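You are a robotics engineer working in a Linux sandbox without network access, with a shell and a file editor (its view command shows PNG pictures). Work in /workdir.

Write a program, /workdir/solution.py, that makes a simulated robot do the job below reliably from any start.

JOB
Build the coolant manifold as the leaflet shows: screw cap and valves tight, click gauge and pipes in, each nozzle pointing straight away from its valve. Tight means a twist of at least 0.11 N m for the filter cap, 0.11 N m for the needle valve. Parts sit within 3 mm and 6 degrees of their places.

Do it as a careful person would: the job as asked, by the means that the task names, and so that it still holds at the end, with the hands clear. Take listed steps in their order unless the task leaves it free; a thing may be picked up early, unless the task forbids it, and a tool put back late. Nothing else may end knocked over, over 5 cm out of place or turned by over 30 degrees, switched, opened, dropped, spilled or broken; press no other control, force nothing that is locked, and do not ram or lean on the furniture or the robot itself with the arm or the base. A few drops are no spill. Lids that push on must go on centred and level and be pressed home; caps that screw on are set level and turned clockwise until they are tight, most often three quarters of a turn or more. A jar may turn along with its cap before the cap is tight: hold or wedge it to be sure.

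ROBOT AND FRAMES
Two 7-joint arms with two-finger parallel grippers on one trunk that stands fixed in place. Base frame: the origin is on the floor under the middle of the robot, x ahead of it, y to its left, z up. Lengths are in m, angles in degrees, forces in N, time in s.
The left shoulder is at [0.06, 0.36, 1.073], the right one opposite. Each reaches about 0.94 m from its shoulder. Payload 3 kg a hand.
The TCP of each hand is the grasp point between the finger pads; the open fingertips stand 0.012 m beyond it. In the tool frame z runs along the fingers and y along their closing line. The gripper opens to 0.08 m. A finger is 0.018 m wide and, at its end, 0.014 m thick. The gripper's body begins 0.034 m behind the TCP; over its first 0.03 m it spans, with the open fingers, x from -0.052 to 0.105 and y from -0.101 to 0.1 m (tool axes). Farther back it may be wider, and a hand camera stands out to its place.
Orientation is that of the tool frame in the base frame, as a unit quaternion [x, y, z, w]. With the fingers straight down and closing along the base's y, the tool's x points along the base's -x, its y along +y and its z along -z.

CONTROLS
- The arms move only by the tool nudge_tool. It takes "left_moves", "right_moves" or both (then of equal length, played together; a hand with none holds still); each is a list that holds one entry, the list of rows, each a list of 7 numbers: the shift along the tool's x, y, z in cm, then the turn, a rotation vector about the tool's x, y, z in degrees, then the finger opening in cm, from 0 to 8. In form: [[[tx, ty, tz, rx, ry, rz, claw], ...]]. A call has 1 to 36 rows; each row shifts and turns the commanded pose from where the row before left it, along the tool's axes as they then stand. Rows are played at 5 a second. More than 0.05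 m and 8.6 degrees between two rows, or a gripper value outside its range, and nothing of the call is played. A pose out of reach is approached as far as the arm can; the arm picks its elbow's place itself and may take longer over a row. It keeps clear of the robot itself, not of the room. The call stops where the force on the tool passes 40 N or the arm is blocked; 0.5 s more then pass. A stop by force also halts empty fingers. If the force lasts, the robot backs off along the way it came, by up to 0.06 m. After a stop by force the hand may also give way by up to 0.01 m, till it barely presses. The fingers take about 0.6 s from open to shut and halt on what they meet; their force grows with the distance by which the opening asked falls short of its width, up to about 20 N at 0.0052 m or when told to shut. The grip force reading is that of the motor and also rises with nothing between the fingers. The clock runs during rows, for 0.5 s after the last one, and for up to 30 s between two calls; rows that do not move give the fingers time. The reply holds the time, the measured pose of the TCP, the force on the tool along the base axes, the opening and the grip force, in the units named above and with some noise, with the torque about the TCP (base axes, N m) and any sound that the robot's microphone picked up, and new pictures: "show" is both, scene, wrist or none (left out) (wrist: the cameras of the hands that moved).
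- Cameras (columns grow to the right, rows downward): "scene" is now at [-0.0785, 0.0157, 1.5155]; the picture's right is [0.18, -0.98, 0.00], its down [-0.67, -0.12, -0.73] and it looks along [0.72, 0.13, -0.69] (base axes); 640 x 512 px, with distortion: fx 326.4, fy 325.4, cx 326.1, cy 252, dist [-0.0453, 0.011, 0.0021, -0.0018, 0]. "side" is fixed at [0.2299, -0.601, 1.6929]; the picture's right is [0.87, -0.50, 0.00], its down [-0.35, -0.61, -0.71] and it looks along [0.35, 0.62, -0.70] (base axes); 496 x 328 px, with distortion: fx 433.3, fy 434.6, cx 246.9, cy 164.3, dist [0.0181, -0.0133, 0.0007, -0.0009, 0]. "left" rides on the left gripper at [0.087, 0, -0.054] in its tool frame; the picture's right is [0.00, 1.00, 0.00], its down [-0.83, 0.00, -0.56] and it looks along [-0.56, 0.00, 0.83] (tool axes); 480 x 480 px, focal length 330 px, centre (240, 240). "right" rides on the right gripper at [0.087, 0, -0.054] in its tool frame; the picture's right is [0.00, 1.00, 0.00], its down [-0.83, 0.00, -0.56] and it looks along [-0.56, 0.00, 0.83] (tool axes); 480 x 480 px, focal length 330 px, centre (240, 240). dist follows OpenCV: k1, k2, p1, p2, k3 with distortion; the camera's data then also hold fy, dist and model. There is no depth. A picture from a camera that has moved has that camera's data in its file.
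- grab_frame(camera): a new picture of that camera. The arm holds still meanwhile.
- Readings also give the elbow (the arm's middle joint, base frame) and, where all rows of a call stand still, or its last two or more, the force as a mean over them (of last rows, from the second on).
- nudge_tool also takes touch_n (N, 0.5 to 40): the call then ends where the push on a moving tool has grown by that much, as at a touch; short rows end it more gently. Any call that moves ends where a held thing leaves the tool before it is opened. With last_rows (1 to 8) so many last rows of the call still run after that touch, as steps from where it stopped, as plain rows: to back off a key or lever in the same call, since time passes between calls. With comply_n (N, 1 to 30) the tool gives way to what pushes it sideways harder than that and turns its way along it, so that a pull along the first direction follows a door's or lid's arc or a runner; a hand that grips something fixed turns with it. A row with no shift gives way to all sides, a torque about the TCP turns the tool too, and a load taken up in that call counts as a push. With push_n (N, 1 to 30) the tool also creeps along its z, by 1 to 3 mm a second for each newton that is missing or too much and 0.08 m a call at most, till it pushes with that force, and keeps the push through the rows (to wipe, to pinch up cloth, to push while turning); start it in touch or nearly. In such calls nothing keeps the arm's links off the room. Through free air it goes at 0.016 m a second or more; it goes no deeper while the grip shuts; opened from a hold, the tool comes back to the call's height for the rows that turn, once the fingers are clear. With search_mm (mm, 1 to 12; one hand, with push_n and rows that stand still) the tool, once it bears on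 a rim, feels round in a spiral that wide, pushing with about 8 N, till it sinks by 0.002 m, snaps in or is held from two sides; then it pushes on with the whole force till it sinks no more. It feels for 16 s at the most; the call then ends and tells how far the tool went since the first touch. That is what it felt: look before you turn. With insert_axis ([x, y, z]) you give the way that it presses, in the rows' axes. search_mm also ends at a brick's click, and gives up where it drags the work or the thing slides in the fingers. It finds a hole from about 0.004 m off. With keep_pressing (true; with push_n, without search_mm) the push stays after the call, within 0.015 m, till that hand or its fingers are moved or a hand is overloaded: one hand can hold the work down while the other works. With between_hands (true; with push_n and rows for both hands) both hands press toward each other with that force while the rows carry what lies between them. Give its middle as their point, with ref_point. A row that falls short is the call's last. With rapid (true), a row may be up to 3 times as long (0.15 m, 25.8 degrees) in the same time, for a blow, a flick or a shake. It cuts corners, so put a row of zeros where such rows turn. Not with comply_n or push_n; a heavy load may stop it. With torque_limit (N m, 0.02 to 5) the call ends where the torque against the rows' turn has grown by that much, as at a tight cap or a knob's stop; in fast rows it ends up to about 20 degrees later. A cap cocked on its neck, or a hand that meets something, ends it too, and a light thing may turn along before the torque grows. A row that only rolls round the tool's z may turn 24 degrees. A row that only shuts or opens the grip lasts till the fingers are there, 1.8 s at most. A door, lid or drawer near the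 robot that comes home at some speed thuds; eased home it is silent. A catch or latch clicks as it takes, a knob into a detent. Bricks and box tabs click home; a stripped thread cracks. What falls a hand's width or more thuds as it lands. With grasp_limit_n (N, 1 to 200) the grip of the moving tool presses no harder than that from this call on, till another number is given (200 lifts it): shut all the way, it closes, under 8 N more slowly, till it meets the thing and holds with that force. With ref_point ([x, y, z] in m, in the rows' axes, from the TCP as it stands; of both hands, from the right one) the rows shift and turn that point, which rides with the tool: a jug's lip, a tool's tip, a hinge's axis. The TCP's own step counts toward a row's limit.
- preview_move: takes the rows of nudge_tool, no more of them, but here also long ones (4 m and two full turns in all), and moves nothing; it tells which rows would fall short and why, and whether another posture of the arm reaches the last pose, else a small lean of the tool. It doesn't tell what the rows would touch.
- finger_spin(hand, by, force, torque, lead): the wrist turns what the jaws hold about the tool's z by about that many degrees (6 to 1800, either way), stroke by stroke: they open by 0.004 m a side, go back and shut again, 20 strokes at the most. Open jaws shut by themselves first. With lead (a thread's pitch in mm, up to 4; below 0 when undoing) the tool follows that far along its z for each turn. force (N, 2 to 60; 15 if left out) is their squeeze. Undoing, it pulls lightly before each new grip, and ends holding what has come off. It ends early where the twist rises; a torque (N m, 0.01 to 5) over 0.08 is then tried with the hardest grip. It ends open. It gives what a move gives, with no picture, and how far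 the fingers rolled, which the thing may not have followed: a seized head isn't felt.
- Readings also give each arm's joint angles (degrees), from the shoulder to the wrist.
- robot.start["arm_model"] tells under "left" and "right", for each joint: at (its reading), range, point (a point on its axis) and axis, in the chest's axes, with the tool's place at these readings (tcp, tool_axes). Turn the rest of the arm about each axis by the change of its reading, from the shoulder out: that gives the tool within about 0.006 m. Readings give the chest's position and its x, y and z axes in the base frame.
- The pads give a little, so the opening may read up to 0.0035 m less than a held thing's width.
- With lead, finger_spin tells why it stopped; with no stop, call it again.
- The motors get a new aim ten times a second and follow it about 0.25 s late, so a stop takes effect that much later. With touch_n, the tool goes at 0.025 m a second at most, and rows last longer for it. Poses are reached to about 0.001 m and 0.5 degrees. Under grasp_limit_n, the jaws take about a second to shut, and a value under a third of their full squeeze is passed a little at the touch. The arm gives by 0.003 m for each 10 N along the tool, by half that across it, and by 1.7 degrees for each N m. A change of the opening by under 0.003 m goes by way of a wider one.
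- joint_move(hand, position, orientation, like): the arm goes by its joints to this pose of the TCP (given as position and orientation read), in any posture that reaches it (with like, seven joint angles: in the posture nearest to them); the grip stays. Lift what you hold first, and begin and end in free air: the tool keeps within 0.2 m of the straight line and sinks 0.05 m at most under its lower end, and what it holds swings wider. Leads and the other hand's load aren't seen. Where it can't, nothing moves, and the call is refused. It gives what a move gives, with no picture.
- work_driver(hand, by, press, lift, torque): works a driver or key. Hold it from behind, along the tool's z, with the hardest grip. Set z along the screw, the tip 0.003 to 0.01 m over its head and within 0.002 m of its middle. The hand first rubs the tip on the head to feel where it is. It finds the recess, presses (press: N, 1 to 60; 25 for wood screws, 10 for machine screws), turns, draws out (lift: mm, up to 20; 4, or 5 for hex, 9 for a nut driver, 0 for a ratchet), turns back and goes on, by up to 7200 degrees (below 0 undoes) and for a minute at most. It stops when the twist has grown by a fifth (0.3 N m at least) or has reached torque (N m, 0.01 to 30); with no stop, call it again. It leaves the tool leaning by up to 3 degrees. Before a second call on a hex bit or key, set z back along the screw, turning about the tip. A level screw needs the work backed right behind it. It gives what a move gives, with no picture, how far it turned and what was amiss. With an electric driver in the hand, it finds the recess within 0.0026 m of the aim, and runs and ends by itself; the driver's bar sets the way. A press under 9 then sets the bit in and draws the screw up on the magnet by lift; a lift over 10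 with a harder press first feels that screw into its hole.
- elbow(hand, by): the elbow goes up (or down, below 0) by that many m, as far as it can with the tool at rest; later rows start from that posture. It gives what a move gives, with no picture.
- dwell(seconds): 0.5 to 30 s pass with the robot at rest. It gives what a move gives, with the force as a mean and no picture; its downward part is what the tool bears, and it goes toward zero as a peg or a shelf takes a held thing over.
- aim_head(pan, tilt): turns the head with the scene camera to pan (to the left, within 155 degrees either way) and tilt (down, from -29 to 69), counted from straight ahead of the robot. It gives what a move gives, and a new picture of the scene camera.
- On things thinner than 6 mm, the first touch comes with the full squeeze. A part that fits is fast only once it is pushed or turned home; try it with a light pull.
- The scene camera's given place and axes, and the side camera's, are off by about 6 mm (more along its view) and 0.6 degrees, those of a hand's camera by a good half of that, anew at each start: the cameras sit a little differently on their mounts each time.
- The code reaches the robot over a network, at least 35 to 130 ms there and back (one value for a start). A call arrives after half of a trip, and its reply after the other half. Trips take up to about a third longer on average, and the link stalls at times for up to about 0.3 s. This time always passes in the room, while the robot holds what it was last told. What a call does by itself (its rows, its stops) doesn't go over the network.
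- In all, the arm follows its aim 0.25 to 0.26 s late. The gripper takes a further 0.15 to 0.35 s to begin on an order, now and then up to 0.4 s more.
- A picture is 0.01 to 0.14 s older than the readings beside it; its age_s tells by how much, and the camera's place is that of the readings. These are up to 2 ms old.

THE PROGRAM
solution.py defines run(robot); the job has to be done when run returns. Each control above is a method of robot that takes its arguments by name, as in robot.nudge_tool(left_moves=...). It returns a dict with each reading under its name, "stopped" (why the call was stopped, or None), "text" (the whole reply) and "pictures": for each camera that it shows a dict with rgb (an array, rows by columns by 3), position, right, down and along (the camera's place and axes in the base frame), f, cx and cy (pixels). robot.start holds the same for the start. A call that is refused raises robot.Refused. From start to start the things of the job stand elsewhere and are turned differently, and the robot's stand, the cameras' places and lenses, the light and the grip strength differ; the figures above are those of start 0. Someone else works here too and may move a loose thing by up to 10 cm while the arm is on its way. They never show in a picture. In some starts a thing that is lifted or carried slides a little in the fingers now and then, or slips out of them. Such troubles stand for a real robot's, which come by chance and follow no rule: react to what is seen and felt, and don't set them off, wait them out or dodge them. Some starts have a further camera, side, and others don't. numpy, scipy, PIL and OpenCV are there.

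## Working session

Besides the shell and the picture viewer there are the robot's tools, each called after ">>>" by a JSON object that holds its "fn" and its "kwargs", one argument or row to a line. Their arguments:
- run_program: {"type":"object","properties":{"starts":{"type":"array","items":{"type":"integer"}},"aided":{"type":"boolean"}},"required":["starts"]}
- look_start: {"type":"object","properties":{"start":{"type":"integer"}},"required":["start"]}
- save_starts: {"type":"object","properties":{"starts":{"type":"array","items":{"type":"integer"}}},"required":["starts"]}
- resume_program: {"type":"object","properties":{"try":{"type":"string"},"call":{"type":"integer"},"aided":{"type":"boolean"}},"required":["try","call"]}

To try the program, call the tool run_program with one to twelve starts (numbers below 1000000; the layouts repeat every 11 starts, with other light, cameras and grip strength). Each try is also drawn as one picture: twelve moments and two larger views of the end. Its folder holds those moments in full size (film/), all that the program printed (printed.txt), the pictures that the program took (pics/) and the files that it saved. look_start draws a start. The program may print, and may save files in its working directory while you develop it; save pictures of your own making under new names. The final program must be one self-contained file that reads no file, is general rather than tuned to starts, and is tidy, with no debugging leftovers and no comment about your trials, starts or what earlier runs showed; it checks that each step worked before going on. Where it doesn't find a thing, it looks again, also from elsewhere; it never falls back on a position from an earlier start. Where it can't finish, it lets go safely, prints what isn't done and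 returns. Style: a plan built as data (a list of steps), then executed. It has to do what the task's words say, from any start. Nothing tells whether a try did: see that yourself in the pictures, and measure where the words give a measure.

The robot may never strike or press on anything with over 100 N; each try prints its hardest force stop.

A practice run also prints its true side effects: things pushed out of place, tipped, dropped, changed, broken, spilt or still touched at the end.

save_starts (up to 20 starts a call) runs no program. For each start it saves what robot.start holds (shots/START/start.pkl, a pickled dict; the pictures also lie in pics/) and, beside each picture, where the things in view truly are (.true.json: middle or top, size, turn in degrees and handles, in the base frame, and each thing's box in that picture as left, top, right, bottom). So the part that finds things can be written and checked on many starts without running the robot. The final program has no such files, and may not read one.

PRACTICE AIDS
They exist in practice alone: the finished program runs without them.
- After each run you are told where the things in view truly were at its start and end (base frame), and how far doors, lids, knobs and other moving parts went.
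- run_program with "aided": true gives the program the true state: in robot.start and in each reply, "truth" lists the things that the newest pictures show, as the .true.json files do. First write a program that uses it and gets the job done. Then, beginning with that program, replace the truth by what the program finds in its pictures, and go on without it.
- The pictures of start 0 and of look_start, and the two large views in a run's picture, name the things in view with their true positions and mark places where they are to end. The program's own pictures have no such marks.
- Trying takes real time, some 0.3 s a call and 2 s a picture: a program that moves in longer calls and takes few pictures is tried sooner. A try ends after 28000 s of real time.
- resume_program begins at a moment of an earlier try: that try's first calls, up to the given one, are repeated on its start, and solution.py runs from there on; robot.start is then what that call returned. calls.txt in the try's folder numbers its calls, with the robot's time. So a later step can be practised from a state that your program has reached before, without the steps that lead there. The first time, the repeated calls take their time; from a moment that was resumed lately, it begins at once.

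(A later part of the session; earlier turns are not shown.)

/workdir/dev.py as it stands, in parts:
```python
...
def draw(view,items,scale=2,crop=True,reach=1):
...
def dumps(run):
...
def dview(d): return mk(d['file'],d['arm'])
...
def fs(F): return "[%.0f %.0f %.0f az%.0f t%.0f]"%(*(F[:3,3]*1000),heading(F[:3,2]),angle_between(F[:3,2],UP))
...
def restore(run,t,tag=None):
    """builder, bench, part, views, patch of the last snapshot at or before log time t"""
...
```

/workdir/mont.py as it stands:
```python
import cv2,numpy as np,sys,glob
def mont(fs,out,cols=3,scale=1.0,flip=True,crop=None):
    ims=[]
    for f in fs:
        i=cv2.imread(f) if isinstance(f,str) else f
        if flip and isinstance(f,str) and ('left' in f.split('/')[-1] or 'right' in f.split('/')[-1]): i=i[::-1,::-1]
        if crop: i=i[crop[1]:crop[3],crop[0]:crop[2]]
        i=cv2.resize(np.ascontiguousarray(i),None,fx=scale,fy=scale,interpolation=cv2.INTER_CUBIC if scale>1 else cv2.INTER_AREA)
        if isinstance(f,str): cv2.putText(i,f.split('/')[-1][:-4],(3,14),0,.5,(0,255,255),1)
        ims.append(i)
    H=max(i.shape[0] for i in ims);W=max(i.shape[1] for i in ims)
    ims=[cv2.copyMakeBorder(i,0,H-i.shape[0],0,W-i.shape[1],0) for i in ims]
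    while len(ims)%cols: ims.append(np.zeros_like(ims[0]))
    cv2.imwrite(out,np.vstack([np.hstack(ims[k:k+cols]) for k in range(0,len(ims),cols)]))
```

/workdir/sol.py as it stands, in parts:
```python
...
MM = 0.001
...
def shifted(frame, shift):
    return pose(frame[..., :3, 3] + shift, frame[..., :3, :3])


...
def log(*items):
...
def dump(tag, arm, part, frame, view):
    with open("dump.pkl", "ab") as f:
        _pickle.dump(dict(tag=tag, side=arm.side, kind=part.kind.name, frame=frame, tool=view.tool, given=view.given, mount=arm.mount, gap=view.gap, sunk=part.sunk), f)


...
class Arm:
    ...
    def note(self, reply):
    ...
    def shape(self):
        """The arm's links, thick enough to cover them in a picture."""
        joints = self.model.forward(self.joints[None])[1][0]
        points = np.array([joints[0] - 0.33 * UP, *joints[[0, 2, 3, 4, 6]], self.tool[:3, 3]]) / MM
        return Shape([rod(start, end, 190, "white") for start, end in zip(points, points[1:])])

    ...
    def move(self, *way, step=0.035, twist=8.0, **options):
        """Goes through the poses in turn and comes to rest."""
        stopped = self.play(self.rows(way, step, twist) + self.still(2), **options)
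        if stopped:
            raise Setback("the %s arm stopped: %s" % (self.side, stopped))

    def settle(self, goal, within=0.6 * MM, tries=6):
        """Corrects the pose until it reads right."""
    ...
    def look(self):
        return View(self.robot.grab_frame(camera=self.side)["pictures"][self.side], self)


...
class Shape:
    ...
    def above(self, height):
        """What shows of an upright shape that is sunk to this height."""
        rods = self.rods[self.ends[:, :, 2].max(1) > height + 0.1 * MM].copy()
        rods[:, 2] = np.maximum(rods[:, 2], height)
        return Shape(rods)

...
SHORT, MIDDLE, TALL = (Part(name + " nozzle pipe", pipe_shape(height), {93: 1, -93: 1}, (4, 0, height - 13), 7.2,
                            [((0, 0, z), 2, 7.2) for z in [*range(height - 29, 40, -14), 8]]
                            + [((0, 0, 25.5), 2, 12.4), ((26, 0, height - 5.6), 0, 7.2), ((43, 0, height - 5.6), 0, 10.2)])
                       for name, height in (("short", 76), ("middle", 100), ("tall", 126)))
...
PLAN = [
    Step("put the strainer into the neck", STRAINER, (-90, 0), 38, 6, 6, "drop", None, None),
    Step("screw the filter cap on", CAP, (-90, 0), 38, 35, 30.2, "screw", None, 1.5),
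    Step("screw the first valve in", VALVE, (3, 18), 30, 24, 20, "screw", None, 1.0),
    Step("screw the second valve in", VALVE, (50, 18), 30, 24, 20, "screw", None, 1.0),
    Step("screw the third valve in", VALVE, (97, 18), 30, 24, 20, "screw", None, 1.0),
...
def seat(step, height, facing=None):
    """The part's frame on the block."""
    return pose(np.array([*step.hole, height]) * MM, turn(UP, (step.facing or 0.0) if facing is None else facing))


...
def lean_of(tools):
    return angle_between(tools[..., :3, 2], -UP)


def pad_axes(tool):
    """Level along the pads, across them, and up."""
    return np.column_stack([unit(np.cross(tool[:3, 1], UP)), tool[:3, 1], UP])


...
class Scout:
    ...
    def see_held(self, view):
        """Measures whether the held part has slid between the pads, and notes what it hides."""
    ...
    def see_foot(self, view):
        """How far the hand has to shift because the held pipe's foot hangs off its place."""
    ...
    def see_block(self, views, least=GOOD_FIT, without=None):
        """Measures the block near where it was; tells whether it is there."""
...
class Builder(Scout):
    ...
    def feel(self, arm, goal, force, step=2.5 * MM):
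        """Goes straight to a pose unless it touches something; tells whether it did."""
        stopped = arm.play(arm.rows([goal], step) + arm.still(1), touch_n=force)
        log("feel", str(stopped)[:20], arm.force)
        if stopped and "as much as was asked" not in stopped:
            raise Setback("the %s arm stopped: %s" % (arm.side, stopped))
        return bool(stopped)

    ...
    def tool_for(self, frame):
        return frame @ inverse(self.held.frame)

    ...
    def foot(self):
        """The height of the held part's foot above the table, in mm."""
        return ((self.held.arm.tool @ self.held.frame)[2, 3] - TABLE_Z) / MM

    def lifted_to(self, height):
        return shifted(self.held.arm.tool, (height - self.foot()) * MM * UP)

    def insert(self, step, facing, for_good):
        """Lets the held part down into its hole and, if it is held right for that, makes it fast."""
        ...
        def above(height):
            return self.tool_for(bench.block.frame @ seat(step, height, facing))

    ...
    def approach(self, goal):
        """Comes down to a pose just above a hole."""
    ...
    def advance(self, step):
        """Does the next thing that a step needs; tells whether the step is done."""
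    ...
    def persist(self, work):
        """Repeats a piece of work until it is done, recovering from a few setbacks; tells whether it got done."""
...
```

```bash
cd /workdir; cat > t7.py <<'E'
from dev import *
run='022_start95'
D=dumps('runs/'+run)
ims=[]
for d in D[63:67]:
    v=dview(d); print(d['tag'],d['file'],fs(d['frame']))
    F=d['frame'] if d['tag']=='check' else v.tool@d['frame']
    im=draw(v,[(SHORT.shape.above(d['sunk']),F)],2,crop=False)
    ims.append(im[100:800,200:760])
mont(ims,'/tmp/a.png',4,.75)
E
OMP_NUM_THREADS=1 python t7.py;  awk '$1>=3773 && $1<=4020' runs/022_start95/log.txt | grep -v "go joints\|feel" | cut -c1-130 | head -40
```

```text
check runs/022_start95/pics/921_left.png [678 170 751 az0 t0]
closed runs/022_start95/pics/932_left.png [10 -0 66 az-180 t175]
held runs/022_start95/pics/937_left.png [10 0 67 az-180 t175]
held runs/022_start95/pics/1025_left.png [10 0 67 az180 t175]
3773 middle nozzle pipe 0.678 [743.3 -227.4 746.4 y-23.0 t0.1] [743.5 -227.2 746.6 y-24.0 t0.4]
3773 grasp 0.727 right 14.8 True 0.0072
3783 closed 0.664 0.0079 21.7 [0.1, -0.1, 0.0] 0.00548
3787 go right [694.9 125.5 887.0 y-163.2 t165.4] [884, 884, 894, 919, 919, 889, 886] 28
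3799 held 0.667 0.664 [-0.0, 0.0, 0.5] 0
3800 block 0.664 [688.8 72.0 740.0 y106.7 t0.0] [688.9 71.4 740.0 y106.8 t0.0]
3800 foot 0.569 [0.3, -0.6, 0.0]
3809 hop (0, 0) 28.7 [0.7, 0.8] [-0.3, 0.6]
3816 hop (1.6, 0) 28.5 [2.1, 0.8] [1.3, 0.6]
3823 hop (-1.6, 0) 28.6 [-1.0, 0.2] [-1.9, 0.6]
3835 hop (0.8, 1.4) 28.2 [1.4, 2.4] [0.5, 2.0]
3848 hop (-0.8, -1.4) 28.4 [0.1, -0.7] [-1.1, -0.8]
3858 hop (-0.8, 1.4) 28.2 [0.1, 1.7] [-1.1, 2.0]
3869 hop (0.8, -1.4) 28 [2.0, -0.8] [0.5, -0.8]
3881 hop (3.2, 0) 27.6 [4.4, 0.6] [2.9, 0.6]
3889 hop (-3.2, 0) 27.4 [-2.4, 0.5] [-3.5, 0.6]
3900 hop (2.4, 1.4) 27 [2.6, 2.2] [2.1, 2.0]
3912 hop (-2.4, -1.4) 26.8 [-1.6, -0.5] [-2.7, -0.8]
3917 hop (-2.4, 1.4) 26.7 [-1.7, 1.8] [-2.7, 2.0]
3925 press None [0.67, -0.21, 6.05] 
3925 down 25.6 0
3935 press None [1.11, -0.03, 6.15] 
3935 down 23.1 4
3948 press None [1.96, 0.1, 5.95] 
3948 down 25.3 -4
3960 press None [2.29, 0.09, 5.91] 
3960 down 19.1 8
3975 press None [2.12, 0.12, 6.02] 
3975 down 26.4 -8
3975 in 26.4 
3977 SETBACK the middle nozzle pipe doesn't go into its hole
3979 go right [625.4 34.6 982.7 y-161.6 t180.0] [888, 916, 915, 921, 952, 982] 16
3989 held 0.74 0.664 [-21.0, 0.1, 13.6] 17.4
3990 block 0.749 [688.3 71.7 740.0 y106.6 t0.0] [688.8 72.0 740.0 y106.7 t0.0]
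3990 go right [692.2 125.0 883.4 y-163.4 t148.0] [982, 952, 926, 925, 914, 911, 896] 14
4001 held 0.722 0.664 [0.0, -0.0, 0.1] 0
4001 block 0.64 [688.5 71.8 740.0 y106.8 t0.0] [688.3 71.7 740.0 y106.6 t0.0]
4001 foot 0.451 [0.2, -0.1, 0.0]
```

View /tmp/a.png

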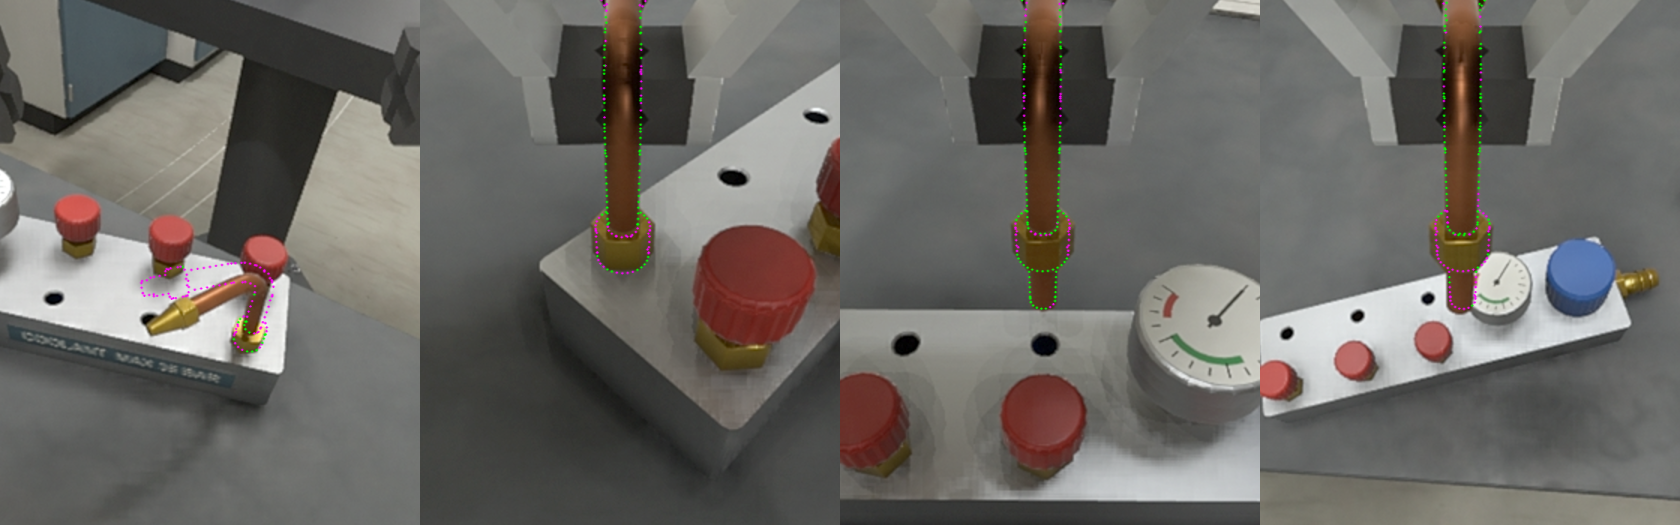

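```bash
cd /workdir; sed -n 936,952p runs/022_start95/calls.txt | cut -c1-420; grep -n "SHORT\b\|def pipe" -A3 src/15_shapes.py | head -50
```

```text
936 2413.1 s nudge_tool
937 2414.3 s nudge_tool
938 2415.5 s nudge_tool
939 2416.6 s nudge_tool
940 2418.9 s nudge_tool
941 2420.1 s nudge_tool
942 2421.2 s nudge_tool
943 2422.4 s nudge_tool
944 2423.5 s nudge_tool
945 2424.7 s nudge_tool
946 2425.9 s nudge_tool
947 2427.0 s nudge_tool
948 2429.6 s nudge_tool
949 2430.8 s nudge_tool
950 2431.9 s nudge_tool
951 2433.1 s nudge_tool
952 2434.3 s nudge_tool
95:def pipe_shape(height):
96-    """A stem with a collar, a bend toward x, and the nozzle."""
97-    arm, bend = height - 5.6, 18.0
98-    arc = [(bend * (1 - math.cos(a)), 0, arm - bend * (1 - math.sin(a))) for a in np.linspace(0, math.pi / 2, 6)]
--
169:SHORT, MIDDLE, TALL = (Part(name + " nozzle pipe", pipe_shape(height), {93: 1, -93: 1}, (4, 0, height - 13), 7.2,
170-                            [((0, 0, z), 2, 7.2) for z in [*range(height - 29, 40, -14), 8]]
171-                            + [((0, 0, 25.5), 2, 12.4), ((26, 0, height - 5.6), 0, 7.2), ((43, 0, height - 5.6), 0, 10.2)])
172-                       for name, height in (("short", 76), ("middle", 100), ("tall", 126)))
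```

```bash
cd /workdir; head -3 runs/022_start95/calls.txt; grep grab_frame runs/022_start95/calls.txt | tail -32 | tr '\n' ';'; cat runs/022_start95/pics/937_left.json | head -c 900; ls runs/022_start95/pics | grep png | sort -n | tail -32 | tr '\n' ' '
```

```text
1 2.7 s joint_move
2 6.0 s joint_move
3 7.1 s aim_head
783 2179.7 s grab_frame;787 2189.2 s grab_frame;792 2203.9 s grab_frame;808 2225.0 s grab_frame;812 2230.0 s grab_frame;821 2241.4 s grab_frame;830 2253.1 s grab_frame;838 2263.4 s grab_frame;846 2273.5 s grab_frame;855 2285.0 s grab_frame;863 2300.5 s grab_frame;865 2304.5 s grab_frame;867 2309.9 s grab_frame;874 2319.7 s grab_frame;878 2328.1 s grab_frame;965 2455.2 s grab_frame;967 2460.5 s grab_frame;1055 2588.9 s grab_frame;1057 2597.9 s grab_frame;1154 2744.2 s grab_frame;1164 2770.5 s grab_frame;1166 2774.2 s grab_frame;1174 2785.4 s grab_frame;1177 2796.0 s grab_frame;1268 2948.0 s grab_frame;1270 2956.5 s grab_frame;1300 3000.1 s grab_frame;1302 3006.1 s grab_frame;1304 3011.5 s grab_frame;1310 3020.3 s grab_frame;1314 3032.8 s grab_frame;1324 3052.1 s grab_frame;{"position": [0.6216, 0.0543, 0.9075], "right": [-0.2933, 0.956, 0.0004], "down": [0.7392, 0.2265, 0.6343], "along": [0.6063, 0.1863, -0.7732], "f": 330.2, "cx": 240.0, "cy": 240.0, "age_s": 0.039}840_left.png 844_left.png 849_left.png 866_left.png 870_left.png 879_left.png 888_left.png 896_left.png 904_left.png 913_left.png 921_left.png 923_left.png 925_left.png 932_left.png 937_left.png 1025_left.png 1027_left.png 1116_left.png 1118_left.png 1216_left.png 1226_right.png 1228_right.png 1236_right.png 1239_right.png 1331_right.png 1333_right.png 1363_right.png 1365_right.png 1368_right.png 1374_right.png 1378_right.png 1388_right.png 
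```

```bash
cd /workdir; cat > solution.py <<'E'
import sys; sys.path.insert(0,'/workdir')
from dev import *
def run(robot):
    B,b,p,V,_=restore('022_start95',3190,'put')
    B.robot=robot; r=robot.dwell(seconds=0.5)
    for a in B.arms: a.robot=robot; a.note(r)
    arm=B.busy=B.held.arm; arm.opening=0; step=PLAN[6]
    v=arm.look(); B.see_held(v); B.see_block([v],.28)
    above=lambda h: B.tool_for(b.block.frame@seat(step,h,-90))
    axes=pad_axes(arm.tool)
    B.approach(above(36)); arm.look()
    for hop in [(0,0),(-1.6,0),(1.6,0)]:
        s=axes[:,:2]@hop*MM
        arm.settle(shifted(above(31),s),.3*MM)
        print('hop',hop,round(B.foot(),1),((arm.tool-above(B.foot()))[:3,3]@axes/MM).round(1)); arm.look()
        for h in (30,29,28,27,26,25):
            arm.move(shifted(above(h),s),step=1*MM)
            print('  ',h,round(B.foot(),1),((arm.tool-above(B.foot()))[:3,3]@axes/MM).round(1),(arm.force@axes).round(1),arm.reply['left_ft_torque'])
            if arm.force[2]>8: break
        arm.look()
        arm.move(B.lifted_to(33))
E
```

```text
(no output)
```

>>> {"fn": "resume_program", "kwargs": {
  "try": "022_start95",
  "call": 878
}}

```text
start 95: the program crashed; ended at 1895 s after 2 calls; force stops 0; side effects: none; picture: runs/023_start95/film.png
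truly, at the start (base frame, m): manifold block middle [0.893, 0.128, 0.759], turned 103.0 degrees; gauze strainer middle [0.641, 0.205, 0.764], turned -109.0 degrees; filter cap middle [0.721, 0.075, 0.756], turned -150.0 degrees; pressure gauge middle [0.757, 0.554, 0.766], turned 15.0 degrees; needle valve middle [0.654, 0.36, 0.758], turned -93.0 degrees; short nozzle pipe middle [0.798, -0.194, 0.784], turned 43.0 degrees; needle valve middle [0.741, 0.252, 0.758], turned 143.0 degrees; middle nozzle pipe middle [0.772, -0.23, 0.797], turned 68.0 degrees; needle valve middle [0.622, 0.003, 0.758], turned -89.0 degrees; tall nozzle pipe middle [0.835, -0.147, 0.809], turned 53.0 degrees; pipe holder middle [0.782, -0.176, 0.753], turned -127.0 degrees; valve holder middle [0.765, 0.41, 0.75], turned -90.0 degrees
truly, at the end (base frame, m): manifold block middle [0.637, 0.621, 0.759], turned 81.0 degrees; gauze strainer middle [0.625, 0.548, 0.77], turned -118.0 degrees; filter cap middle [0.626, 0.548, 0.791], turned -159.0 degrees; pressure gauge middle [0.738, 0.529, 0.754], turned -16.0 degrees; needle valve middle [0.654, 0.36, 0.758], turned -93.0 degrees; short nozzle pipe middle [0.769, -0.069, 0.749], turned -35.0 degrees; needle valve middle [0.711, 0.252, 0.749], turned 80.0 degrees; middle nozzle pipe middle [0.772, -0.23, 0.797], turned 68.0 degrees; needle valve middle [0.622, 0.003, 0.758], turned -89.0 degrees; tall nozzle pipe middle [0.835, -0.147, 0.809], turned 53.0 degrees; pipe holder middle [0.782, -0.176, 0.753], turned -127.0 degrees; valve holder middle [0.765, 0.41, 0.75], turned -90.0 degrees
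Traceback (most recent call last):
  File "solution.py", line 8, in run
    v=arm.look(); B.see_held(v); B.see_block([v],.28)
                  ~~~~~~~~~~^^^
  File "/workdir/sol.py", line 1657, in see_held
    loosely, expected = bent and not held.sure, (0.8 * held.quality + 0.1) * bent
                                                 ~~~~^~~~~~~~~~~~~~
TypeError: unsupported operand type(s) for *: 'float' and 'NoneType'
```

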